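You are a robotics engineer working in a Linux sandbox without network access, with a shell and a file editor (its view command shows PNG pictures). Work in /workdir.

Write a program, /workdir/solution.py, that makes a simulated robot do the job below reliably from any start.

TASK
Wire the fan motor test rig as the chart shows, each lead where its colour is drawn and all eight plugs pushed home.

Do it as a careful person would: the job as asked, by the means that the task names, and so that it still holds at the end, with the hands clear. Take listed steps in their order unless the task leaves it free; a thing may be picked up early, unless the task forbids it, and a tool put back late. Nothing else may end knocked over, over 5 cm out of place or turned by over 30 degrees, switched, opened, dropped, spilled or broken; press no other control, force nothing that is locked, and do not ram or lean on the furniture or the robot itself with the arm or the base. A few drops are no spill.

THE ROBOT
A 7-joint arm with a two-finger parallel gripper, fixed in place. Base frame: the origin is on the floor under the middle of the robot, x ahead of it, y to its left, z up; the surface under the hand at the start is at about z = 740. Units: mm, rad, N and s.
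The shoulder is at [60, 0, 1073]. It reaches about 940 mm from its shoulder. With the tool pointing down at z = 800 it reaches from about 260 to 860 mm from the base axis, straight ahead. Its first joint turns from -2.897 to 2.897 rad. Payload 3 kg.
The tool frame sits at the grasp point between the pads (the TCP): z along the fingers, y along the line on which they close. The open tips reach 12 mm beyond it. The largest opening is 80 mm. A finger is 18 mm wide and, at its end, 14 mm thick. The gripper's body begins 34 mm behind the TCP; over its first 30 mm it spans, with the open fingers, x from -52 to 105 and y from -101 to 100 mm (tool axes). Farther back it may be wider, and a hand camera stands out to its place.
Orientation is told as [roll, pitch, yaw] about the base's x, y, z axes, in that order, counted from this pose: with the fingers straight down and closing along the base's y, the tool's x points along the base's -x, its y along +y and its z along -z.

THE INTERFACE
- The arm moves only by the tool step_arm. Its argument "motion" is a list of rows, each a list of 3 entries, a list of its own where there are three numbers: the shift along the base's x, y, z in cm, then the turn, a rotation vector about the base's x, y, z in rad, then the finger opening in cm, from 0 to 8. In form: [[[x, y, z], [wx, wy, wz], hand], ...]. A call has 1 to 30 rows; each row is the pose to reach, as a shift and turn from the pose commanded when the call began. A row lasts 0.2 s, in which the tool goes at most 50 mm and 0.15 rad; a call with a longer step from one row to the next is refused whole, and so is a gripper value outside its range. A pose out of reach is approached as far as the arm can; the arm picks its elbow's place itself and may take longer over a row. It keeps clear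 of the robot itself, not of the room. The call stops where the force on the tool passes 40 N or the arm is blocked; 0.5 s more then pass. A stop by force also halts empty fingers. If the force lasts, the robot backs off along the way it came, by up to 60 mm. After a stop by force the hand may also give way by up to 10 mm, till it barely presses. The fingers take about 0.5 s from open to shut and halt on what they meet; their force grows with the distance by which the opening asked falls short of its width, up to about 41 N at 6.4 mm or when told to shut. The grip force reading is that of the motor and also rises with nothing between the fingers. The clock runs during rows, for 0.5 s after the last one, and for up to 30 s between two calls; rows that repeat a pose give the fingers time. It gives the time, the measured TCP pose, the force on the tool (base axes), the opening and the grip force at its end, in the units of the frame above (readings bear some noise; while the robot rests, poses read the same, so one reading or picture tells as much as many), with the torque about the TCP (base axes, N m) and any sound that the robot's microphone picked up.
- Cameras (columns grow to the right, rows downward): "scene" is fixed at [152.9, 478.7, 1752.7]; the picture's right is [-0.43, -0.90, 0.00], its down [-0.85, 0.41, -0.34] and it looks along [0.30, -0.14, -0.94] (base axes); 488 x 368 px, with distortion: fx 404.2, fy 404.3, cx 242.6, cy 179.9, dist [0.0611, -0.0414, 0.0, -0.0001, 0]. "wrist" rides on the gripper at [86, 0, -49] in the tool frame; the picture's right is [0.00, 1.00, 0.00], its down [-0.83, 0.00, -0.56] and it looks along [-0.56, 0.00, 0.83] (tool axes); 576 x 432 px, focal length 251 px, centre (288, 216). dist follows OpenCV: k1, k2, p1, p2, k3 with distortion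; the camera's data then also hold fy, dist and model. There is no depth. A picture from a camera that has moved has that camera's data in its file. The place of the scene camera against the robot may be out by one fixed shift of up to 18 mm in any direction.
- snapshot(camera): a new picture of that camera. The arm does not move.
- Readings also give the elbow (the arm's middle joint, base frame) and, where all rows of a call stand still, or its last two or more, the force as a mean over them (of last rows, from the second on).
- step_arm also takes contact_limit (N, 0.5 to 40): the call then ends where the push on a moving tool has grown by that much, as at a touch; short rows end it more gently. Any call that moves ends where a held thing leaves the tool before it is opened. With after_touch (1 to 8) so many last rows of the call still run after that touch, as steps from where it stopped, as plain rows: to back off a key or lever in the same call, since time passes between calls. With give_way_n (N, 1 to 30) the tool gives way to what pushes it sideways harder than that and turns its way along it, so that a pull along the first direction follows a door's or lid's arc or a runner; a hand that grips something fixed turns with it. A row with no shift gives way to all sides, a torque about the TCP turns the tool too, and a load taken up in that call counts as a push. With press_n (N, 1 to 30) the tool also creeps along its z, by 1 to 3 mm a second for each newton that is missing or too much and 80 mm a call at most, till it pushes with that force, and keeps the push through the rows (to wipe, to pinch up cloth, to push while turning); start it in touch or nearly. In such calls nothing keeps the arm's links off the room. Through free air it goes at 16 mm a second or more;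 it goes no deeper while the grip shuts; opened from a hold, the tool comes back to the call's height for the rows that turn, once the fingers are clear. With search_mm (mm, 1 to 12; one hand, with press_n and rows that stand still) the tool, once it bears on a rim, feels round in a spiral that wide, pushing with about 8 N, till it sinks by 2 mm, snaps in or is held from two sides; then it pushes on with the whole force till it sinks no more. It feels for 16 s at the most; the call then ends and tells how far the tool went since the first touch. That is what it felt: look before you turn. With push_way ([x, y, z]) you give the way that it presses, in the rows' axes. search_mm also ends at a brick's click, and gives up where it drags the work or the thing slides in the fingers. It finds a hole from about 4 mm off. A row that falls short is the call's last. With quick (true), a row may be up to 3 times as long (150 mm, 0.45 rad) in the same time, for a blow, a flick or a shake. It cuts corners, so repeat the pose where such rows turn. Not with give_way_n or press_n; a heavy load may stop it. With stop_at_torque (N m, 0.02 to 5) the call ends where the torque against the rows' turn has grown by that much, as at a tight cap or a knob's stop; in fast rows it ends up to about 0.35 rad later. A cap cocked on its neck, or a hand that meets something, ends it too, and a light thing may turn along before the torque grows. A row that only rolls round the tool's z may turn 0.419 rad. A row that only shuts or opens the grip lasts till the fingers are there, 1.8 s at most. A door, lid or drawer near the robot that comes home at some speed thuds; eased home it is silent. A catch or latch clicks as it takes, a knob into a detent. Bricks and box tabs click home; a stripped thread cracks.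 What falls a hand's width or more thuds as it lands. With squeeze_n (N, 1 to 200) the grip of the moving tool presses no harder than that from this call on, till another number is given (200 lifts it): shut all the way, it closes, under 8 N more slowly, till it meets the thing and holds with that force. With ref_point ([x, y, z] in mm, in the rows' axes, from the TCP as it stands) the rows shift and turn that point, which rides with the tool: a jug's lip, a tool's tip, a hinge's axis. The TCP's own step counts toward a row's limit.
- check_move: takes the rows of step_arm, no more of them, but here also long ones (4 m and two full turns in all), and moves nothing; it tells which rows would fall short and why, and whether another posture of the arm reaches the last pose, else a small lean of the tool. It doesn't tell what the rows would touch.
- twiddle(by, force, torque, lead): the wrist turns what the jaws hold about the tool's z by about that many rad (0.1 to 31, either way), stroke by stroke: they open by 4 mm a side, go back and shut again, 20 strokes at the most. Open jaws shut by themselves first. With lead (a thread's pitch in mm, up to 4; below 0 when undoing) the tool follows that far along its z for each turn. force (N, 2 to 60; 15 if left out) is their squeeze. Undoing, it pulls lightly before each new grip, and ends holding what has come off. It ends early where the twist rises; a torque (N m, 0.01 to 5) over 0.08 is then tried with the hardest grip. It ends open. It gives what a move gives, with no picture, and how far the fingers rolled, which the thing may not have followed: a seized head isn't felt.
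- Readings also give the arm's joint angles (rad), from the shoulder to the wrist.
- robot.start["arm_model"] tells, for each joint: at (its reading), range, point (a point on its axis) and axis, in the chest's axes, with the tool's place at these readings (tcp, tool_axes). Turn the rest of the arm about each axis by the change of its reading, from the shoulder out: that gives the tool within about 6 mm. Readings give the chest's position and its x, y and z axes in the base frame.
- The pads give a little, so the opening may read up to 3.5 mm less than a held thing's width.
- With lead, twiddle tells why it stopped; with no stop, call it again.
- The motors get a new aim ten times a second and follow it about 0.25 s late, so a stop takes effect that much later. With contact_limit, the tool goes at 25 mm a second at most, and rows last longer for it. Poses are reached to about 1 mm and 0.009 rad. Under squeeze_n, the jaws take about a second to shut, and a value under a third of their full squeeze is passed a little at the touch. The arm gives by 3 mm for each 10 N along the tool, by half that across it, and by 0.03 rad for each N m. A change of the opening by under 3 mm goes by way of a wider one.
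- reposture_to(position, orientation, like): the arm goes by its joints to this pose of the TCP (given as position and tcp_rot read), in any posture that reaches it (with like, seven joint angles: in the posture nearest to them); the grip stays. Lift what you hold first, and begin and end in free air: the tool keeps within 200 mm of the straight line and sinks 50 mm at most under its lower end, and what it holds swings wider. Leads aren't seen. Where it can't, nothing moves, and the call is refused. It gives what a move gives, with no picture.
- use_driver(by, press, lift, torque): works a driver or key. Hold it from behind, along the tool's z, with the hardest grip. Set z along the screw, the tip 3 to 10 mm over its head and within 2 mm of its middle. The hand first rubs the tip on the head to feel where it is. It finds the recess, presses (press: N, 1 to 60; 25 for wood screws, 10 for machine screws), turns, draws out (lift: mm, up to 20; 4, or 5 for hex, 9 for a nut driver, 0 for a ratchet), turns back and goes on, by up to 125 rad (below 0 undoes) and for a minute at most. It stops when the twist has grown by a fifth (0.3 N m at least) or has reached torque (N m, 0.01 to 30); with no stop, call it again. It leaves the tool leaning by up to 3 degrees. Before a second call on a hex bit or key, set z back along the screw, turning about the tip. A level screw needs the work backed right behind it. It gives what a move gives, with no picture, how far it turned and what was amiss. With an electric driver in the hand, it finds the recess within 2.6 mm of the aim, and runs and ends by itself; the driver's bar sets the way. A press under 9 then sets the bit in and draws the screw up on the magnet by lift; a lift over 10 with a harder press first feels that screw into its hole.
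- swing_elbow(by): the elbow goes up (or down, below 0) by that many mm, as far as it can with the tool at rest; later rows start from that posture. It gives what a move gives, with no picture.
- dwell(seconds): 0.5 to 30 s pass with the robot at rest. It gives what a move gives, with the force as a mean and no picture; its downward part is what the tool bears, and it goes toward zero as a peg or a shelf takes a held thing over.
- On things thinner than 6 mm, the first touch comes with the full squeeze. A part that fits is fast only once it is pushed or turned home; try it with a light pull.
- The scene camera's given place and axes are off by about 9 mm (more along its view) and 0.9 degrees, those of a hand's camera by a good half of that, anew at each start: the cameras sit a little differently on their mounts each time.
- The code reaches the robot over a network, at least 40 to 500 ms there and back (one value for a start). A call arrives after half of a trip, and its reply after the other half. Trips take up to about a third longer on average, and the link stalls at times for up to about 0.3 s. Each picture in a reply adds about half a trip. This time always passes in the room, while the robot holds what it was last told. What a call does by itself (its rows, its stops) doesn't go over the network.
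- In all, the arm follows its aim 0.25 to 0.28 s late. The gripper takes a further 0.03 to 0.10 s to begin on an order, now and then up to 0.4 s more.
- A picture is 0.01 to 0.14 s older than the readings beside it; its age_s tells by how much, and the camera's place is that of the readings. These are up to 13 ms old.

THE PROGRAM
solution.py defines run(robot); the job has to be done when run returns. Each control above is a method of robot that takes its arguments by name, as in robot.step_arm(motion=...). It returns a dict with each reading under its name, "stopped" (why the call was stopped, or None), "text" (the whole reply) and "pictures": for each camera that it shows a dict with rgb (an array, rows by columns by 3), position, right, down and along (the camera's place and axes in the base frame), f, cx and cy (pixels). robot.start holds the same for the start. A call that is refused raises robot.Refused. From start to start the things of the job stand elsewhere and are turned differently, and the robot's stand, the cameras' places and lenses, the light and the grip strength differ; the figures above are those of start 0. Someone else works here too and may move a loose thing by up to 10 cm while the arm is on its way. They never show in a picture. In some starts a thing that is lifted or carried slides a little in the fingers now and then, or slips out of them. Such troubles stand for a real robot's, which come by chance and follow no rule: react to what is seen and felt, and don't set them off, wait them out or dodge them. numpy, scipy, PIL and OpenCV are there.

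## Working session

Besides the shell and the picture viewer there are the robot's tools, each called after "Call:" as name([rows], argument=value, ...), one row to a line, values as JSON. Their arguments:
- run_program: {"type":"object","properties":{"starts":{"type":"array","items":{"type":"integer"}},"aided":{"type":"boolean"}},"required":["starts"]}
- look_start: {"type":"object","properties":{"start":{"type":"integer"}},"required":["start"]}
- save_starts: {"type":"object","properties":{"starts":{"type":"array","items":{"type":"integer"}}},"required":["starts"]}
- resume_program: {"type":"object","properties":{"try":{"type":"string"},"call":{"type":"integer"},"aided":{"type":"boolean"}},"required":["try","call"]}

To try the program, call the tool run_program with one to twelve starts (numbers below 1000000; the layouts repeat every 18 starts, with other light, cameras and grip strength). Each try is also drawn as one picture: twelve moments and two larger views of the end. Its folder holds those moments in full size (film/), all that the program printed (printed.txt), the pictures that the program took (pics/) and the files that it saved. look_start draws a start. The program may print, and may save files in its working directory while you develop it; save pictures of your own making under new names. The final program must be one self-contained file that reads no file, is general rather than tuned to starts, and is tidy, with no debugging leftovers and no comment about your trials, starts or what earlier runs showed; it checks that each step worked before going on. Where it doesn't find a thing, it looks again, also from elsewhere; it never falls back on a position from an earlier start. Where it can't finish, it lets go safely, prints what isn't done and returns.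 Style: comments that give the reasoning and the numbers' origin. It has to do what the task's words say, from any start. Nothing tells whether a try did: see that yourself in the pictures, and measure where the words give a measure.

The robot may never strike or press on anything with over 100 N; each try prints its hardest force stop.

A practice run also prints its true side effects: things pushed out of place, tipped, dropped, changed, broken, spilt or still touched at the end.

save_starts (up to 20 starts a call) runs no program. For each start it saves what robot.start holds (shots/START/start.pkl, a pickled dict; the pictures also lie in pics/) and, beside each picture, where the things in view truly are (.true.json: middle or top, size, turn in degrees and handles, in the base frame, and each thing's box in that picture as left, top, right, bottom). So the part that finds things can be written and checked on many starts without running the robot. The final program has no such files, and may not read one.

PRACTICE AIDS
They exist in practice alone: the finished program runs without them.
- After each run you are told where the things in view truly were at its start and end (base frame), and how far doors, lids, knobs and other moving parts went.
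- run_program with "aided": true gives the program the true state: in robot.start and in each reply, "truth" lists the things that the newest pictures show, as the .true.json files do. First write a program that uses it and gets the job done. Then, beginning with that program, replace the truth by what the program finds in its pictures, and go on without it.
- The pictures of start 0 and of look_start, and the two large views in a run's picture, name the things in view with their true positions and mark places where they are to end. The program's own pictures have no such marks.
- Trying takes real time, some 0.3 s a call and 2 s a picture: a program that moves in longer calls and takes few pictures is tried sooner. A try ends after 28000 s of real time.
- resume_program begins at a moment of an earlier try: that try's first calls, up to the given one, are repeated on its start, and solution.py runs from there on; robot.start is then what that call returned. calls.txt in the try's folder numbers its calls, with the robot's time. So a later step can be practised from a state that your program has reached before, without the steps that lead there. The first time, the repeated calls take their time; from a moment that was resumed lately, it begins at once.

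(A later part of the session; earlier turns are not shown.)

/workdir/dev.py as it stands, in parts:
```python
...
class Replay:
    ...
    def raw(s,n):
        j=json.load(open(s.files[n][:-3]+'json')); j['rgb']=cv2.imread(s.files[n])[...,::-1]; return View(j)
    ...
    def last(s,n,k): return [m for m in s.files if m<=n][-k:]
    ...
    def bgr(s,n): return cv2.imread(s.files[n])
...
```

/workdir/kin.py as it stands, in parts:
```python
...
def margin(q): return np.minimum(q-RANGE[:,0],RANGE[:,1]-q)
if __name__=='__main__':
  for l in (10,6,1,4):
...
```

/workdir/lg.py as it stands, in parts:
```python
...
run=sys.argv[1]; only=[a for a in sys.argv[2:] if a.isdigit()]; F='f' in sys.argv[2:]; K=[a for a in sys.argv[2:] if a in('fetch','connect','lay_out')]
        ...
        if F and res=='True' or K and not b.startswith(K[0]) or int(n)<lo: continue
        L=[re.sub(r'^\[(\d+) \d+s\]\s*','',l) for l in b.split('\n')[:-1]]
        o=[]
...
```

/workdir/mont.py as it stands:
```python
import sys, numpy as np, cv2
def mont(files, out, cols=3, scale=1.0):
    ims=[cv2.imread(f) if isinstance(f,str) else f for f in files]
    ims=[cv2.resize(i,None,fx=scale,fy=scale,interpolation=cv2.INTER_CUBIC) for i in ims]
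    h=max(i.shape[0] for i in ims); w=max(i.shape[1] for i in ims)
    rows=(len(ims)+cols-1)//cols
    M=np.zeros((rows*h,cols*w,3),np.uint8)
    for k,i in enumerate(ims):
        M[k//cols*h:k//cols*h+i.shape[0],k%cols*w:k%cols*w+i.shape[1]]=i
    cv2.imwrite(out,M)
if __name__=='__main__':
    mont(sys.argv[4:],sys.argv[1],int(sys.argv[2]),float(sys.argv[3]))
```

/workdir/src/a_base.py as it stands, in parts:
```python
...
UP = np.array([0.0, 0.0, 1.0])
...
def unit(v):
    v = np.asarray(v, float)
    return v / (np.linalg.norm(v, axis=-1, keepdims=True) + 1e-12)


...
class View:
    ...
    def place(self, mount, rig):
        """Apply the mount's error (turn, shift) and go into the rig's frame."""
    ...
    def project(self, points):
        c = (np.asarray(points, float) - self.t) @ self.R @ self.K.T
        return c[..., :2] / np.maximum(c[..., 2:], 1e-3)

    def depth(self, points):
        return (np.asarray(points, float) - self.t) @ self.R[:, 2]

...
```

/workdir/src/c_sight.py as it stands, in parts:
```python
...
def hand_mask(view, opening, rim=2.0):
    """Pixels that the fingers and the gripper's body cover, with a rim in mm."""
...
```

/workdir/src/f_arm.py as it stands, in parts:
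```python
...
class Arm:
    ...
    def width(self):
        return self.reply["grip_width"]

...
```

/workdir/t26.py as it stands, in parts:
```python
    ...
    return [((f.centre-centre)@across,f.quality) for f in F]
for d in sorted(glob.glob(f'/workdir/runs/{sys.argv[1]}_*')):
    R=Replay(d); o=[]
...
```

View /workdir/runs/018_start2/film.png

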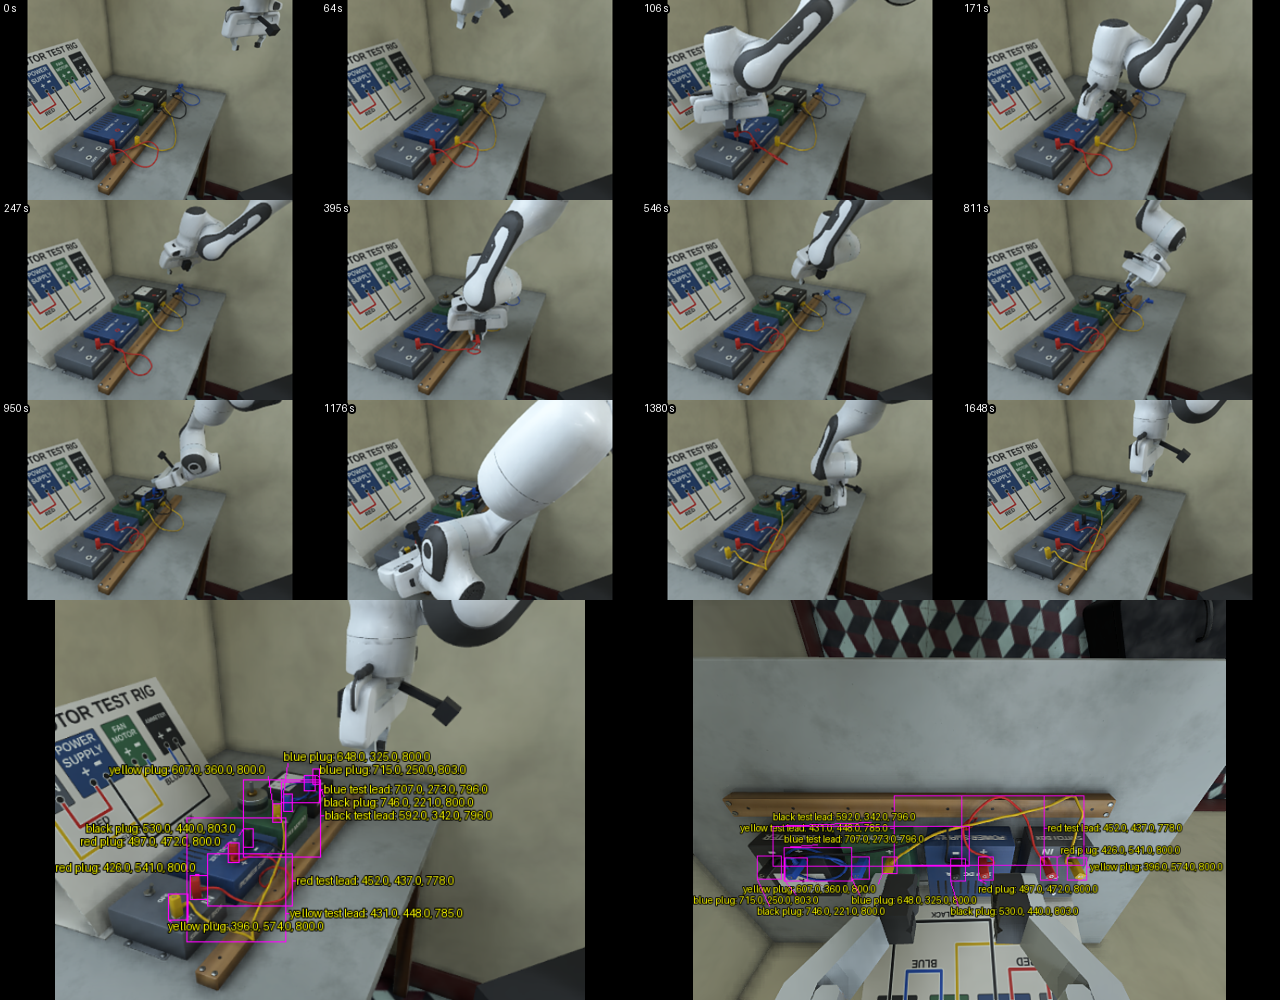

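```bash
cd /workdir && cat > t31.py <<'E'
# t31.py RUN_S n "x,y,z" [k] [r]: crops around a point from the k last pictures before call n that see it best
from dev import *
def crops(run,n,pt,k=4,r=45,back=40,px=240):
    R=Replay(run); out=[]
    for m in R.last(n,back):
        v=R.raw(m).place(R.mount,R.rig); q=v.project(pt); d=v.depth(pt)
        if d>20 and (q>20).all() and (q<np.array(v.size)-20).all():
            if hand_mask(v,R.width[m])[int(q[1]),int(q[0])]: continue
            out.append((d,m,v,q))
    out=sorted(sorted(out,key=lambda x:x[0]-.0*x[1])[:k],key=lambda x:x[1]); ims=[]
    for d,m,v,q in out:
        up=unit(v.project(pt+10*UP)-q); s=r*v.K[0,0]/d/(px/2); rt=np.array([-up[1],up[0]])
        M=np.column_stack([rt*s,-up*s,q-(rt*s-up*s)*px/2])
        im=cv2.warpAffine(v.rgb[...,::-1],M,(px,px),flags=cv2.INTER_CUBIC|cv2.WARP_INVERSE_MAP)
        im=np.clip(255*(im/255.)**.7,0,255).astype('u1')
        cv2.putText(im,str(m),(3,15),0,.5,(0,255,0),1); ims.append(im)
    return np.hstack(ims+[np.zeros((px,px,3),'u1')]*(k-len(ims)))
if __name__=='__main__':
    rows=[]
    for a in sys.argv[1:]:
        run,n,pt,*rest=a.split(':'); rows.append(crops(run,int(n),np.array(eval(pt),float),5,*map(int,rest)))
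    cv2.imwrite('v/a.png',np.vstack(rows))
E
python t31.py 018_2:690:0,-203,60:40:45 018_2:690:0,57,60:40:12 018_7:1175:0,209,60:40:14 018_7:1175:0,-249,60:40:50
```

```text
(no output)
```

View /workdir/v/a.png

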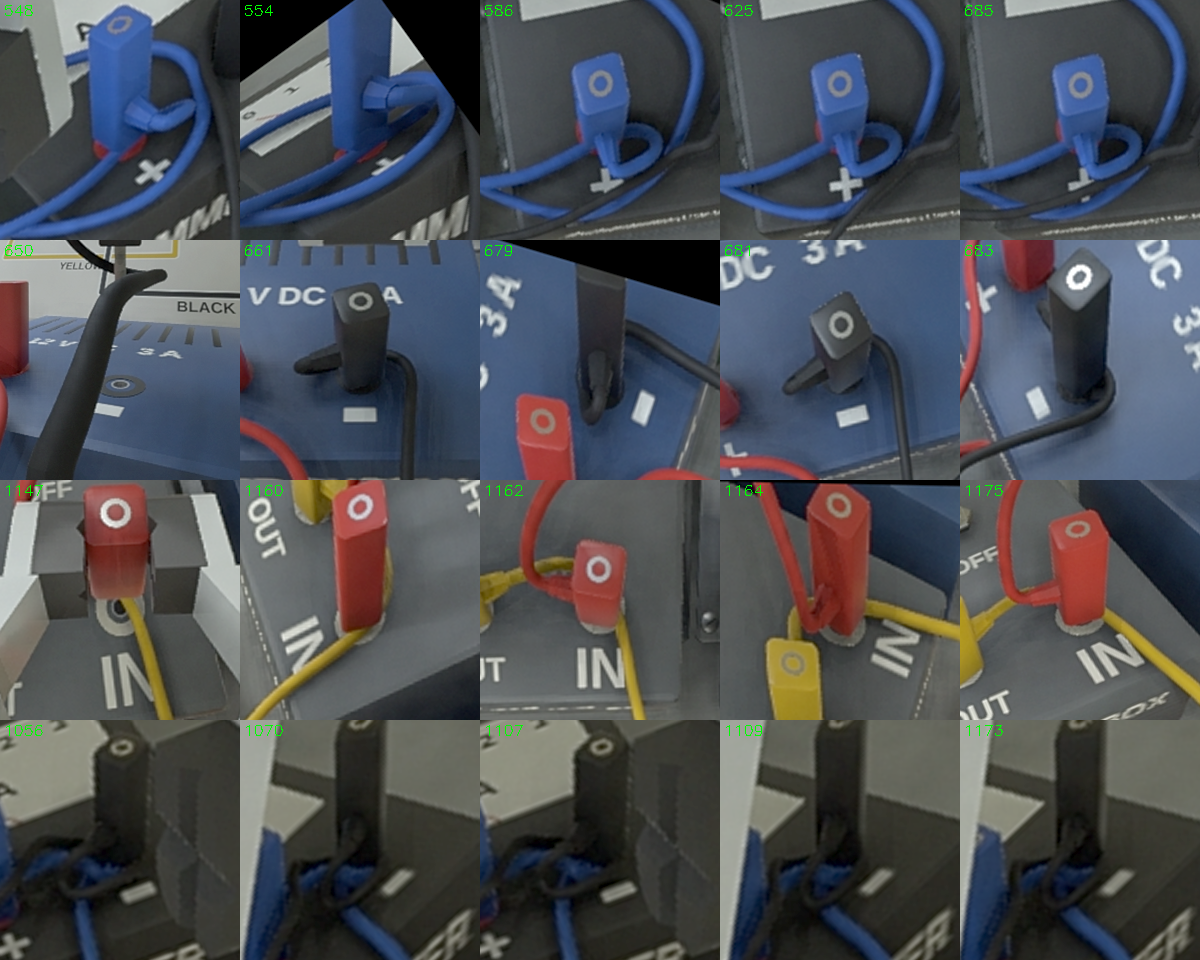

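```bash
cd /workdir
python lg.py 018 10 n560 | cut -c1-330; grep -n "HOME\|stop: [^C ]" runs/018_start10/log.txt | cut -c1-150
```

```text
10 569 OK | connect black c4.4 at[-159 -273 7] h-106 t14 a-76 q0.6 s0.9 sock7 err[1.6 -1.9 -6] dt0; w18.3; held T w 18.3 [2 2 -6] dt0 > [2 2 -6] dt0 ; seat h-185 c1.4; held T w 18.3 [2 3 -3] dt0 > [2 3 -3] dt0 ; X[-1,-1,0]; P15 z80.6 F0 snap [0 0 -6]; P1 z80.6 F0 ; IN
10 626 FAIL | fetch yellow c5.6 at[-118 -135 88] h118 t0 hang227(hid0) end[-45 -248 8] pz90.2 spot[-170 120] ; w3.2; X[2,1,-5]; set_down [-51.4 -130.7 235.5] w 3.2
10 728 OK | fetch yellow c6.3 at[-97 -155 39] h12 t0 hang86(hid15) end[-44 -126 11] pz40.9 spot[-213.9 116.3] ; w3.4; set_down [-213.9 99.4 30] w 3.4
10 769 OK | connect yellow c2.0 at[-164 130 9] h61 t15 a-76 q0.6 s0.6 sock0 err[-0.8 -1.6 2.4] dt1; w13.2; held T w 13.2 [-4 3 1] dt2 > [-4 3 1] dt2 ; seat h162 c0.9; held T w 13.2 [-1 4 -1] dt-1 > [-1 4 -1] dt-1 ; X[0,0,0]; P15 z76.0 F0 [-4 1 -13]; P28 z70.4 F27 snap ; P1 z70.6 F0 ; IN
10 855 OK | connect yellow c2.3 at[-28 234 59] h128 t14 a-76 q0.6 s1.2 sock0 err[-0.1 -1.2 0.5] dt0; w13.2; held T w 13.2 [-1 1 -2] dt0 > [-1 1 -2] dt0 ; seat h162 c0.2; held T w 13.2 [1 2 -1] dt0 > [1 2 -1] dt0 ; X[0,0,1]; P15 z77.9 F1 snap [-2 0 -18]; P1 z78.0 F1 ; IN
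10 939 OK | lay_out yellow c4.6 at[-73 248 31] h-37 t0 a90 q0.6 s0.9 err[-0.8 -1.6 2.1] dt0; X[0,0,1]; stop: stopped in row 1: the force on the tool passed its limit at 40 N (the F [-1.5,0.5,6.0] w 13.; w13.3; held T w 13.3 [-13 1 -2] dt0 > [-10 -3 -2] dt0 ; laid T [-166 176] h-45
10 986 OK | connect yellow c2.7 at[-172 181 9] h153 t11 a-76 q0.6 s0.3 sock0 err[-0.9 -2.2 1.7] dt-4; w13.2; held T w 13.2 [-1 1 -1] dt-5 > [-2 -1 -1] dt-5 ; seat h162 c0.1; held T w 13.2 [0 1 -2] dt-5 > [0 1 -2] dt-5 ; X[0,0,0]; P15 z81.6 F0 [1 -2 -13]; P28 z76.3 F26 snap ; P1 z76.5 F0 ; IN
10 1071 OK | lay_out yellow c5.1 at[-80 252 31] h144 t9 a-100 q0.6 s1.4 err[-0.6 -2.1 2.2] dt0; w13.0; held T w 13.0 [-1 -1 -2] dt0 > [-1 -1 -2] dt0 ; laid T [-169 175] h105
10 1118 OK | connect yellow c2.6 at[-173 171 9] h144 t15 a-76 q0.7 s1.4 sock0 err[-0.3 -0.5 0.7] dt1; w13.1; held T w 13.1 [-1 -1 -1] dt0 > [-1 -1 -1] dt0 ; seat h162 c0.8; held T w 13.0 [1 -1 -2] dt0 > [1 -1 -2] dt0 ; X[0,0,0]; P15 z81.6 F1 snap [-1 0 -17]; P1 z81.6 F0 ; IN
10 1196 FAIL | fetch black c5.1 at[-48 -158 75] h-6 t0 hang207(hid51) end[-63 -254 41] pz77.5 spot[-170 -40] ; w2.9; X[1,0,-5]; set_down [-58.5 -227.8 239] w 2.7
10 1233 FAIL | fetch black c4.7 at[-88 -158 122] h-101 t0 hang184(hid15) end[-64 -246 24] pz123.9 spot[-170 -40] ; w2.4; X[2,4,-5]; set_down [-78.1 -186.8 182.9] w 2.4
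10 1270 FAIL | fetch black c4.8 at[-92 -124 122] h65 t0 hang129(hid15) end[-45 -52 72] pz123.8 spot[-189.1 -49.2] ; w2.9; X[4,0,-7]; set_down [-125.7 -48.9 214.7] w 2.9
10 1341 OK | fetch black c4.3 at[-276 -149 8] h12 t0 hang113(hid104) end[-286 -151 3] pz12.9 spot[-163.9 -298.6] ; w2.7; set_down [-163.9 -255.4 30] w 2.7
10 1378 FAIL | connect black c1.1 at[-204 -313 19] h-24 t24 a-30 q0.6 s2.0 sock7 err[-1.7 -1.7 -2.6] dt-4; w13.2; held T w 13.1 [-14 0 -4] dt-11 > [-14 0 -4] dt-11 ; seat h-114 c1.5; held T w 13.1 [-14 -2 -2] dt-10 > [-14 -2 -2] dt-10 ; X[0,0,0]; P15 z107.4 F7 [-4 3 -2]; P1 z107.5 F2 ; X[0,-1,0]; P15 z100.1 F0 [1 0 -7]; P1 z100.
10 1438 OK | connect black c3.0 at[-170 -316 7] h-62 t13 a-76 q0.5 s0.8 sock7 err[0.6 -0.7 0] dt0; w13.1; held T w 13.1 [5 -2 -1] dt0 > [5 -2 -1] dt0 ; seat h-149 c1.3; held T w 13.1 [4 1 2] dt0 > [4 1 2] dt0 ; X[0,2,0]; P15 z78.1 F0 snap [-2 1 -17]; P1 z78.1 F1 ; IN
10 1546 FAIL | fetch black c6.8 at[-4 -281 93] h4 t0 hang316(hid170) end[-62 -197 44] pz98.9 spot[-170 -20] ; w0.0
10 1579 FAIL | fetch black c5.6 at[26 -291 72] h-26 t0 hang37(hid16) end[41 -292 53] pz73.7 spot[-185.3 -39.2] ; w0.0
10 1620 FAIL | fetch black c7.2 at[-63 -264 40] h-114 t24 hang298(hid15) end[-64 -280 22] pz41.7 spot[-170 -40] ; w0.1
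10 1693 FAIL | fetch black c8.5 at[-63 -256 43] h-116 t24 hang319(hid39) end[-64 -282 22] pz44.3 spot[-170 -40] ; w0.0
10 1778 FAIL | fetch black c7.9 at[-63 -262 42] h-118 t24 hang221(hid54) end[-64 -280 22] pz43.8 spot[-170 -40] ; w0.0
55:[251 494s]   HOME 6 True -2.1 F12
128:[640 1320s]    stop: stopped in row 5: the force on the tool passed its limit at 40 N (the   F [0.8, 0.3, 0.6] w 79.8
150:[824 1671s]   HOME 0 False -8.3 F0
163:[908 1821s]   HOME 0 False -8.5 F0
167:[946 1884s]    stop: stopped in row 1: the force on the tool passed its limit at 40 N (the   F [-1.5, 0.5, 6.0] w 13.3
186:[1040 2065s]   HOME 0 False -10.6 F0
223:[1284 2508s]    stop: stopped in row 11: the force on the tool passed its limit at 59 N (the  F [3.2, 4.6, -2.2] w 73.1
226:[1310 2554s]   HOME 7 False -11.2 F0
```

```bash
cd /workdir && sed -n 140,152p runs/018_start10/log.txt | cut -c1-140; grep -n "" runs/018_start10/calls.txt | sed -n 786,804p | cut -c1-170; python - <<'E'
from dev import *
R=Replay('018_10')
L=[m for m in R.files if 775<m<812][:4]+[m for m in R.files if 865<m<890][:2]
print(L)
ims=[cv2.resize(R.bgr(m),None,fx=.75,fy=.75) for m in L]
cv2.imwrite('v/a.png',np.vstack([np.hstack(ims[:3]),np.hstack(ims[3:6])]))
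E
```

```text
[779 1579s]   held True w 13.2 [-4  3  1] dt2 > [-4  3  1] dt2 
[783 1598s]   seat h162 c0.9
[785 1600s]   held True w 13.2 [-1  4 -1] dt-1 > [-1  4 -1] dt-1 
[787 1601s]    stop: CONTACT  F [-0.3, 0.1, 0.4] w 13.2
[788 1612s]   P15 z76.0 F0  [ -4   1 -13]
[789 1614s]   P28 z70.4 F27 snap 
[790 1617s]   P1 z70.6 F0  
[792 1620s]   insert True
[792 1620s]   -> True q [ 0.1  0.4  0.2  2.4 -2.5  1.1 -0.3]
[793 1620s]    stop:  pop F [-0.4, 0.3, -0.1] w 23.1
[824 1671s]   HOME 0 False -8.3 F0
[849 1704s] rough connect yellow c2.1 at[-28 234  59] h128 t14 a-76 q0.62 s1.0 sock0
[855 1722s] STEP connect yellow c2.3 at[-28 234  59] h128 t14 a-76 q0.69 s1.2 sock0 err[-0.1 -1.2  0.5] dt0
786:786 1601.4 s step_arm
787:787 1604.1 s step_arm
788:788 1611.9 s step_arm
789:789 1614.5 s step_arm
790:790 1617.2 s step_arm
791:791 1618.8 s step_arm
792:792 1620.4 s step_arm
793:793 1625.1 s step_arm
794:794 1625.9 s step_arm
795:795 1629.6 s step_arm
796:796 1629.7 s snapshot
797:797 1631.6 s step_arm
798:798 1631.8 s snapshot
799:799 1633.7 s step_arm
800:800 1633.8 s snapshot
801:801 1635.8 s step_arm
802:802 1635.9 s snapshot
803:803 1637.8 s step_arm
804:804 1638.0 s snapshot
[779, 785, 796, 798, 866, 872]
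```

View /workdir/v/a.png

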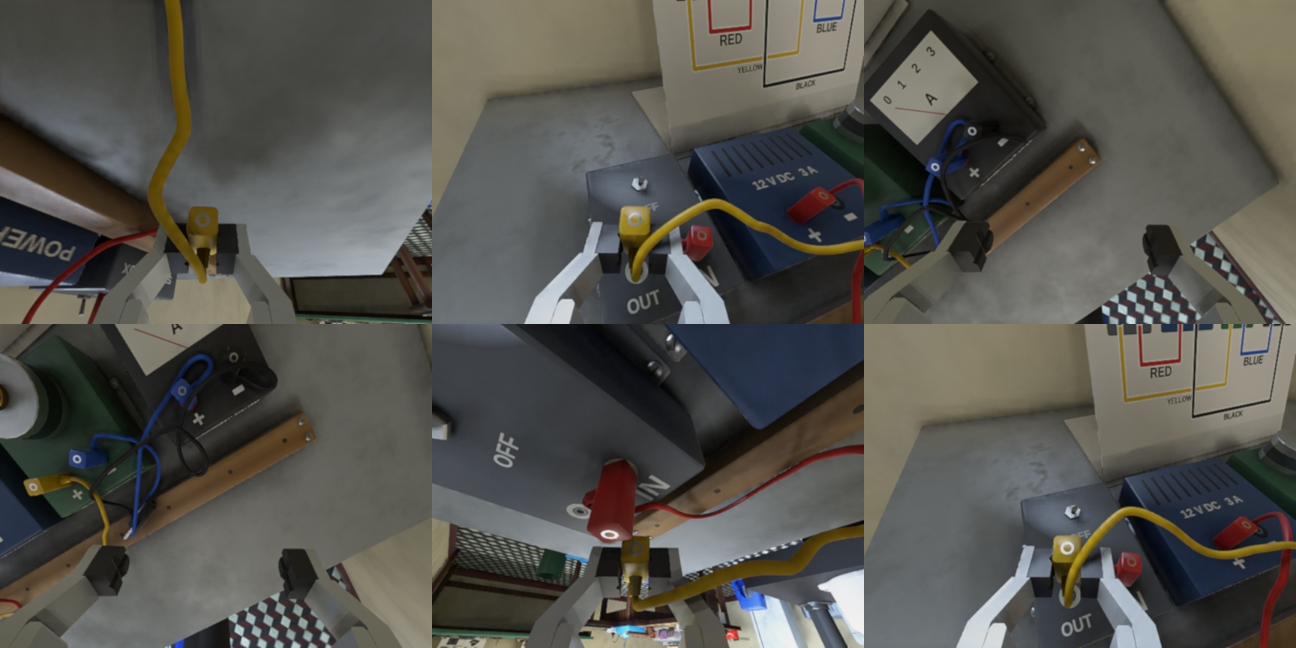

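```bash
cd /workdir && cat > ev.py <<'E'
import sys,glob,re
# ev.py RUN: pops, thuds, hard stops with the context line
for d in sorted(glob.glob(f'runs/{sys.argv[1]}_*')):
    L=open(d+'/log.txt').read().split('\n'); step=''
    for i,l in enumerate(L):
        if 'STEP' in l: step=' '.join(l.split()[3:5])+' '+''.join(re.findall(r' (a-?\d+|sock\d)',l))
        if re.search(r'pop|thud|passed its limit|blocked|click',l):
            prev=next(x for x in L[i-1::-1] if 'stop:' not in x)
            print(d.split('start')[1],l.split()[0][1:],re.findall(r'pop|thud|\d+ N|blocked|click',l),'|',step,'| after',re.sub(r' \d+s\]\s*',' ',prev)[1:32])
E
python ev.py 018; python lg.py 018 9 n560 | cut -c1-200 | sed 's/err\[[^]]*\] dt-\?[0-9]*//; s/held T[^;]*;//' | head -22
```

```text
0 561 ['47 N'] | connect yellow a55sock4 | after 559 -> True q [ 0.1  0.7  0.5  
0 562 ['pop'] | connect yellow a55sock4 | after 561 unwind [-35.6 -95.6 130.5] 
0 1078 ['40 N'] | fetch black  | after 1076 set_down [-149.2 -172.3   
10 640 ['40 N'] | fetch yellow  | after 638 -> False q [-0.3  0.5 -0.3 
10 793 ['pop'] | connect yellow a-76sock0 | after 792 -> True q [ 0.1  0.4  0.2  
10 879 ['pop'] | connect yellow a-76sock0 | after 878 -> True q [ 0.3  0.4  0.   
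10 946 ['40 N'] | lay_out yellow a90 | after 939 STEP lay_out yellow c4.6 at
10 1011 ['pop'] | connect yellow a-76sock0 | after 1010 -> True q [ 0.5  0.4 -0.2 
10 1023 ['thud'] | connect yellow a-76sock0 | after 1010 -> True q [ 0.5  0.4 -0.2 
10 1284 ['59 N'] | fetch black  | after 1282 -> False q [ 0.   0.2 -0.5
10 1285 ['pop'] | fetch black  | after 1284 unwind [-151.5 -253.5  168
13 521 ['thud'] | fetch black  | after 519 -> True q [ 0.8  0.4 -0.6  
13 892 ['thud'] | connect black a45sock7 | after 891 take True w 13.9 off [ 0.5 
13 1109 ['thud'] | fetch black  | after 1107 -> True q [ 1.3  0.4 -0.7 
3 907 ['thud'] | fetch blue  | after 902 unwind [-171.1 -312.8  184.
3 939 ['thud'] | connect blue a55sock6 | after 936 unwind [-174.3 -200.7  135.
5 320 ['pop'] | fetch blue  | after 318 take True w 2.8 off [-0.8 -
5 897 ['thud'] | fetch black  | after 894 unwind [-222.9 -329.9  135.
7 151 ['thud'] | fetch blue  | after 150 unwind [-194.1 -256.2  135.
9 580 FAIL | lay_out blue c3.5 at[-141 191 18] h44 t14 a-160 q0.5 s1.5 ; w15.3;  X[0,0,1]; carry_to FAILED 2023; set_down [-144.3 190.1
9 626 OK | lay_out yellow c4.5 at[-163 45 7] h-2 t0 a90 q0.6 s1.9 ; w13.3;  laid T [-163 76] h-30
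9 672 OK | fetch red c4.9 at[-64 184 34] h76 t0 hang122(hid0) end[-43 262 15] pz36.3 spot[-176.8 264] ; w3.1; set_down [-176.8 211.6 30] w 3.1
9 712 OK | connect red c2.3 at[-165 302 7] h53 t13 a-76 q0.7 s1.6 sock1 ; w13.3;  seat h174 c1.4; held T w 13.3 [2 1 0] dt0 > [2 1 0] dt0 ; 
9 759 OK | lay_out yellow c5.1 at[-181 76 7] h183 t9 a-100 q0.6 s1.8 ; w13.3;  laid T [-167 15] h119
9 805 FAIL | lay_out blue c4.9 at[-140 198 17] h22 t21 a160 q0.5 s0.9 ; w15.1;  X[1,-1,0]; carry_to FAILED 2162; set_down [-139.8 196.
9 851 OK | lay_out yellow c5.9 at[-176 34 7] h150 t9 a-100 q0.6 s1.6 ; w13.3;  laid T [-161 91] h135
9 898 OK | lay_out blue c5.6 at[-140 202 18] h93 t16 a160 q0.5 s0.1 ; w13.4;  X[-1,0,3]; laid T [-168 -12] h89
9 946 OK | lay_out yellow c6.5 at[-182 87 7] h28 t0 a90 q0.7 s1.8 ; w13.4;  laid T [-160 134] h-30
9 992 OK | lay_out blue c5.1 at[-182 -36 18] h-33 t25 a160 q0.5 s1.7 ; w13.4;  laid T [-171 -98] h-59
9 1034 OK | lay_out blue c5.6 at[-168 -116 18] h-11 t26 a160 q0.6 s1.9 ; w13.6;  laid T [-169 -81] h-45
9 1076 OK | lay_out blue c6.5 at[-168 -92 18] h-22 t18 a-160 q0.5 s1.5 ; w13.3;  X[0,1,2]; laid T [-169 2] h74
9 1118 OK | lay_out yellow c6.3 at[-175 139 7] h0 t0 a90 q0.6 s1.7 ; w13.0;  laid T [-158 173] h-30
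9 1164 OK | lay_out yellow c7.0 at[-173 178 7] h-1 t0 a90 q0.6 s2.1 ; w13.5;  laid T [-163 113] h-45
9 1210 OK | lay_out blue c6.8 at[-191 -9 18] h20 t20 a160 q0.6 s1.6 ; w13.7;  laid T [-171 -58] h-59
9 1252 OK | lay_out blue c7.1 at[-171 -63 17] h0 t21 a160 q0.5 s2.2 ; w13.8;  laid T [-171 -178] h-59
9 1294 OK | lay_out blue c7.4 at[-150 -197 17] h44 t20 a-160 q0.5 s1.2 ; w13.5;  X[1,1,1]; laid T [-168 1] h74
9 1336 OK | lay_out yellow c8.3 at[-180 118 7] h-14 t0 a90 q0.6 s1.8 ; w13.3;  laid T [-158 297] h-14
9 1382 OK | connect yellow c3.2 at[-173 298 9] h-2 t33 a55 q0.7 s1.8 sock4 ; w13.2;  seat h30 c2.4; held T w 13.2 [-2 0 0] dt0 > [-2 0 0
9 1435 OK | lay_out blue c8.8 at[-185 -4 18] h3 t19 a-160 q0.5 s1.5 ; w13.6;  laid T [-169 -78] h60
```

```bash
cd /workdir && cat t23.py; python t23.py 018_9 759,946,1118 yellow | cut -c1-260; python - <<'E'
import cv2,numpy as np,glob
from t31 import crops
ims=[cv2.resize(cv2.imread(f'runs/018_start9/plan{n:04d}.png'),None,fx=.63,fy=.63) for n in (759,946,1118,1252)]
top=np.vstack([np.hstack(ims[:2]),np.hstack(ims[2:])])
c=np.hstack([crops('018_9',1118,np.array([-175,139,7.]),2,60,4),crops('018_9',1252,np.array([-171,-63,17.]),3,60,4)])
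cv2.imwrite('v/a.png',np.vstack([top,cv2.resize(c,(top.shape[1],240))]))
E
```

```text
from dev import *
R=Replay(sys.argv[1]); 
for n in map(int,sys.argv[2].split(',')):
    pl=R.scene(n); pl.arm.p,pl.arm.R=np.array([-200,0,150.]),tool_axes(0)
    for e in pl.loose_ends(sys.argv[3]):
        p=e.plug
        print(n,'end',e.at.round(),p and ('q%.2f s%.1f'%(p.quality,p.sure),p.axis,p.R[:,1]))
        if p:
            for s in sorted(pl.plug_steps(e),key=lambda s:s.cost)[:4]:
                h,t,off=pl.arm.angles(s.p,s.R)
                cab=sum(pl.soft.brushed(posed(finger_points(o),s.p,s.R)) for o in (0,PLUG_OPENING))
                print('    ',s.kind,'c%.2f a%d h%d off%d cab%.2f strain%.2f roll%.2f'%(s.cost,round(np.degrees(slant_of(s.hold))),np.degrees(h),np.degrees(off),cab,pl.arm.strain(s.p,s.R),pl.arm.forearm_roll(s.p,s.R)),s.hold[0])
759 end [-187.   69.    7.] ('q0.69 s1.8', array([-1.  , -0.05,  0.  ]), array([ 0.05, -1.  , -0.  ]))
     lay_out c5.08 a-100 h183 off121 cab0.19 strain0.00 roll-0.08 [-8.5  0.   7.5]
     lay_out c5.12 a90 h3 off-53 cab0.10 strain0.00 roll0.00 [-14.    0.    6.2]
     lay_out c5.77 a-76 h183 off128 cab0.10 strain0.15 roll0.03 [-14.    0.    8.8]
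946 end [-184.   78.    7.] ('q0.79 s1.8', array([-0.88, -0.47, -0.  ]), array([ 0.47, -0.88,  0.  ]))
     lay_out c6.55 a90 h28 off-29 cab0.14 strain0.00 roll-0.00 [-12.    0.    6.2]
     lay_out c7.59 a-76 h208 off146 cab0.13 strain0.73 roll-0.06 [-12.    0.    8.8]
1118 end [-181.  132.    7.] ('q0.65 s1.7', array([-1.  ,  0.01,  0.  ]), array([-0.01, -1.  ,  0.  ]))
     lay_out c6.27 a90 h0 off-63 cab0.09 strain0.00 roll-0.00 [-14.    0.    6.2]
     lay_out c6.37 a-100 h179 off107 cab0.15 strain0.00 roll-0.16 [-10.    0.    7.5]
     lay_out c7.23 a-76 h179 off120 cab0.12 strain0.00 roll0.07 [-12.    0.    8.8]
     lay_out c9.47 a-135 h179 off-32 cab0.13 strain0.77 roll-2.59 [-8.5  0.   8.8]
```

View /workdir/v/a.png

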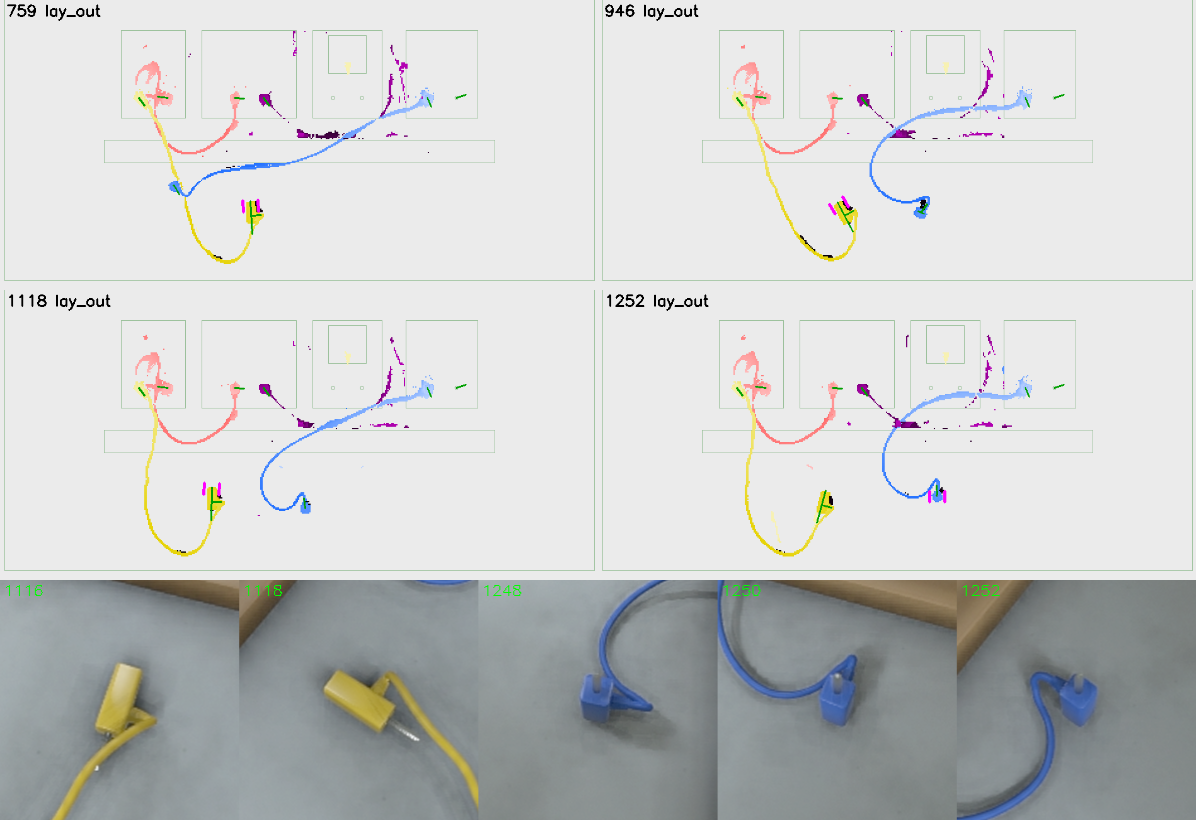

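```bash
cd /workdir && cat > lh.py <<'E'
import sys,subprocess,re
# very compact lg
T=subprocess.run(['python','lg.py']+sys.argv[1:],capture_output=True,text=True).stdout
for l in T.split('\n'):
    l=re.sub(r' err\[[^]]*\] dt-?\d+','',l); l=re.sub(r'held T w [^;]*;','',l); l=re.sub(r'P1 z[^;]*;','',l)
    l=re.sub(r'X\[-?[01],-?[01],-?[01]\];','',l); l=re.sub(r' pz\S+ spot\[[^]]*\]','',l); l=re.sub(r'(\d)\.\d(?=[ \]])',r'\1',l) if 0 else l
    l=re.sub(r'set_down \[(-?\d+)\S* (-?\d+)\S* (\d+)\S*\] w \S+',r'dn[\1 \2 \3]',l); l=re.sub(r' end\[[^]]*\]','',l)
    l=l.replace('connect','C').replace('lay_out','L').replace('fetch','F').replace(' OK |','').replace(' FAIL |','!').replace('yellow','yel').replace('hang','g')
    l=re.sub(r' F-?\d+ ',' ',l); l=re.sub(r'unwind \[[^;]*;','unw;',l); l=re.sub(r'check: [^;]*;','chk;',l); l=re.sub(r'\s+',' ',l).replace(' ;',';')
    if l.strip(): print(l[:210])
E
python lh.py 018 3
```

```text
3 37 C red c1.8 at[-126 338 7] h31 t21 a-68 q0.7 s2.0 sock1; w13.2; seat h162 c1.3; P15 z83.3 snap [0 0 -6]; IN
3 87 C yel c2.0 at[-59 -12 44] h41 t28 a45 q0.5 s1.1 sock4; w13.3; seat h30 c1.9; P15 z82.3 snap [-1 -4 -18]; IN
3 136 F black c4.4 at[-79 -164 26] h64 t0 g89(hid16); w2.4; dn[-190 -69 30]
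3 181 C blue c2.8 at[-62 -367 8] h-79 t10 a-76 q0.7 s1.2 sock5; w13.1; seat h-174 c1.6; P15 z88.7 [2 3 -12]; P28 z83.3 snap; IN
3 229 L black c3.9 at[-167 30 7] h64 t0 a90 q0.5 s2.2; w13.2; laid T [-164 70] h-59
3 279 L black c4.2 at[-174 85 7] h-18 t0 a90 q0.5 s2.1; w13.3; laid T [-161 95] h-30
3 327 F blue c5.1 at[-87 -339 4] h-80 t0 g45(hid0); w2.6; dn[-155 -239 30]
3 364 F red c3.5 at[-92 133 51] h-3 t0 g81(hid0); w2.3; dn[-207 247 30]
3 405 F yel c5.3 at[-97 36 37] h128 t0 g106(hid0); w2.3; dn[-198 -193 30]
3 447 L yel c4.3 at[-155 -230 7] h25 t0 a90 q0.7 s1.7; w13.3; laid T [-175 -271] h120
3 487 L yel c4.6 at[-176 -277 7] h46 t0 a90 q0.7 s1.4; w13.6; laid T [-177 -208] h120
3 527 C yel c2.4 at[-163 -218 7] h-76 t13 a-76 q0.6 s1.4 sock0; w12.8; seat h132 c1.5; P15 z83.5 snap [0 0 -6]; IN
3 584 F red c4.8 at[-153 13 5] h-36 t0 g130(hid0); w2.3; dn[-182 115 30]
3 624 C red c3.8 at[-176 210 8] h-30 t17 a-76 q0.7 s1.8 sock2; w13.1; seat h-168 c2.9; P15 z83.3 snap [0 -1 -6]; IN
3 671 F blue c5.5 at[-160 -124 47] h137 t0 g82(hid0); w2.2; dn[-124 -296 30]
3 708 L black c4.8 at[-171 101 7] h171 t9 a-100 q0.5 s2.2; w13.0; laid T [-166 133] h120
3 754 L black c4.7 at[-173 144 7] h-15 t0 a90 q0.5 s1.9; w13.0; laid T [-160 174] h-30
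3 802 L black c5.7 at[-170 181 7] h-4 t0 a90 q0.5 s1.9; w13.2; laid T [-163 216] h-30
3 850 F blue c5.3 at[-88 -150 29] h20 t0 g77(hid0); w1.9; dn[-191 -222 30]
3 887 F blue c5.8 at[-147 -176 49] h68 t0 g40(hid0); w1.9; dn[-181 -225 30]
3 925! C blue c2.4 at[-179 -190 9] h-60 t34 a55 q0.6 s1.4 sock6; X[0,0,2]; w0.0
3 980! C blue c3.2 at[-204 -343 7] h-112 t13 a-76 q0.6 s1.1 sock6; w0.0
3 1014! C blue c2.6 at[-167 -245 11] h-17 t23 a55 q0.6 s0.8 sock6; w0.3
3 1048 F black c6.9 at[-212 196 11] h24 t0 g120(hid68); w2.4; dn[-195 40 30] X[0,0,1]
3 1095 F black c8.5 at[-183 43 22] h17 t24 g289(hid15); w2.4; dn[-170 20 30]
3 1136 L black c7.9 at[-147 31 12] h28 t15 a90 q0.5 s1.8; w13.1; laid T [-165 -71] h-59
3 1184 L blue c8.6 at[-158 -262 7] h-6 t0 a90 q0.6 s1.6; w12.9; laid T [-168 -330] h-75
3 1222 L blue c7.3 at[-172 -317 7] h-41 t0 a90 q0.6 s1.7; w13.6; laid T [-173 -270] h-105
3 1262 C blue c3.5 at[-172 -263 7] h109 t13 a-76 q0.6 s1.8 sock6; w12.8; seat h-173 c2.4; P15 z84.3 snap [0 0 -6]; IN
3 1311 L black c9.1 at[-158 -58 7] h-40 t0 a90 q0.4 s1.9; w13.4; laid T [-163 -27] h-45
3 1361 L black c8.7 at[-160 -18 7] h-28 t0 a90 q0.4 s2.0; w13.2; laid T [-160 -30] h-45
3 1409 C black c3.6 at[-196 207 7] h129 t21 a-68 q0.5 s2.1 sock3; w12.9; seat h-167 c2.7; P15 z86.5 snap [0 0 -16]; IN
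```

```bash
cd /workdir && python lh.py 018 5 n280
```

```text
5 311! F blue c3.9 at[-75 -187 46] h0 t0 g111(hid0); w2.8; stop: CONTACT pop F [5.0,2.0,-3.8] w 2.8; dn[-150 -81 194]
5 377 L black c4.7 at[-60 -361 7] h30 t0 a90 q0.4 s1.1; w12.9; laid T [-164 -210] h-59
5 421 L black c4.5 at[-192 -191 10] h2 t9 a90 q0.5 s1.4; w13.0; laid T [-163 -212] h-59
5 465! F blue c5.9 at[-80 -95 34] h132 t0 g106(hid0); w2.7; X[5,0,-3]; dn[-78 -97 53]
5 501 F yel c4.7 at[24 12 58] h-82 t0 g59(hid0); X[1,0,2]; w2.3; dn[-144 58 30]
5 547 C yel c0.9 at[-171 34 23] h-11 t18 a45 q0.7 s2.0 sock4; w13.3; seat h29 c1.3; P15 z79.0 snap [-2 1 -18]; IN
5 600! F blue c5.2 at[-112 -63 29] h142 t0 g157(hid0); w2.0; X[5,0,-2]; dn[-109 -64 64] X[3,0,1]
5 636 F blue c4.8 at[-166 -51 21] h86 t0 g58(hid0); w2.0; dn[-204 52 30]
5 675 C blue c2.7 at[-158 -60 7] h72 t13 a-76 q0.6 s1.7 sock5; w13.0; seat h-174 c2.3; P15 z90.5 [-4 -1 -12]; P28 z85.2 snap; IN
5 728! F blue c4.3 at[-68 -145 30] h20 t0 g74(hid0); w2.1; X[12,4,-5]; dn[-67 -148 39]
5 762! F blue c4.7 at[-92 -153 28] h-10 t0 g107(hid0); w2.0; X[2,2,-1]; dn[-92 -151 49]
5 799 F black c5.6 at[-201 -226 12] h70 t0 g33(hid0); w1.6; dn[-180 -195 30]
5 837 L black c5.3 at[-193 -158 12] h26 t22 a90 q0.5 s1.4; w13.4; laid T [-177 -153] h135
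5 879 F black c5.6 at[-110 -388 32] h-81 t0 g76(hid0); w2.4; dn[-222 -329 30]
5 921 C black c1.3 at[-237 58 7] h-7 t34 a55 q0.6 s1.4 sock7; w13.0; seat h12 c1.0; P15 z84.1 snap [-2 -1 -5]; IN
5 971! C black c2.4 at[-209 -237 7] h40 t21 a-68 q0.4 s2.1 sock3; w12.9; seat h167 c3.3; P15 z100.9 [-2 6 0]; insert F!; laid T [-186 -21] h0
5 1026 L black c5.4 at[-169 -26 9] h16 t11 a-100 q0.4 s1.4; w13.3; laid T [-177 -18] h-15
5 1068! F black c5.6 at[-124 -40 28] h-42 t0 g129(hid75); w2.7; dn[-159 -205 46] X[0,0,0]
5 1107 L black c6.6 at[-173 -127 14] h-83 t25 a90 q0.5 s2.0; w13.2; laid T [-164 -30] h-59
5 1149! C black c5.0 at[-170 -29 9] h119 t15 a-68 q0.5 s0.8 sock3; w13.3; seat h167 c1.5; P15 z104.7 [-6 2 -1]; P15 z101.4 [4 -5 -3]; P15 z89.8 [-1 -4 -10]; P28 z85.2; insert F!; laid T [-165 -28] h119
5 1215 C black c1.3 at[-199 1 28] h-27 t33 a0 q0.6 s1.1 sock3; w13.4; seat h-53 c0.2; P15 z81.7 snap [2 1 -18]; IN
5 1262! F blue c5.9 at[-96 -147 28] h161 t0 g105(hid0); w2.5; X[3,1,-2]; dn[-92 -148 51]
5 1298! F blue c7.4 at[-76 -155 38] h-146 t24 g114(hid15); w2.6; X[7,3,-3]; dn[-72 -156 43]
5 1334! F blue c7.9 at[-56 -150 36] h177 t0 g59(hid0); w2.3; X[5,3,-2]; dn[-54 -149 46] X[0,0,2]
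```

```bash
cd /workdir && python - <<'E'
import cv2,numpy as np,glob
from t31 import *
R=Replay('018_5'); q=(np.array([680,356,750.])-[*R.rig.t[:2],740])@R.rig.R; print(q)
R2=Replay('018_10'); q2=(np.array([586,-237,753.])-[*R2.rig.t[:2],740])@R2.rig.R; print(q2)
rows=[crops('018_5',311,q,5,70,30),crops('018_5',1334,q,5,70,30),crops('018_10',1546,q2,5,90,30),crops('018_3',754,np.array([-173,144,7.]),5,70,8)]
cv2.imwrite('v/a.png',np.vstack(rows))
E
```

```text
[  -4.25 -155.31   10.  ]
[-50.46 -60.55  13.  ]
```

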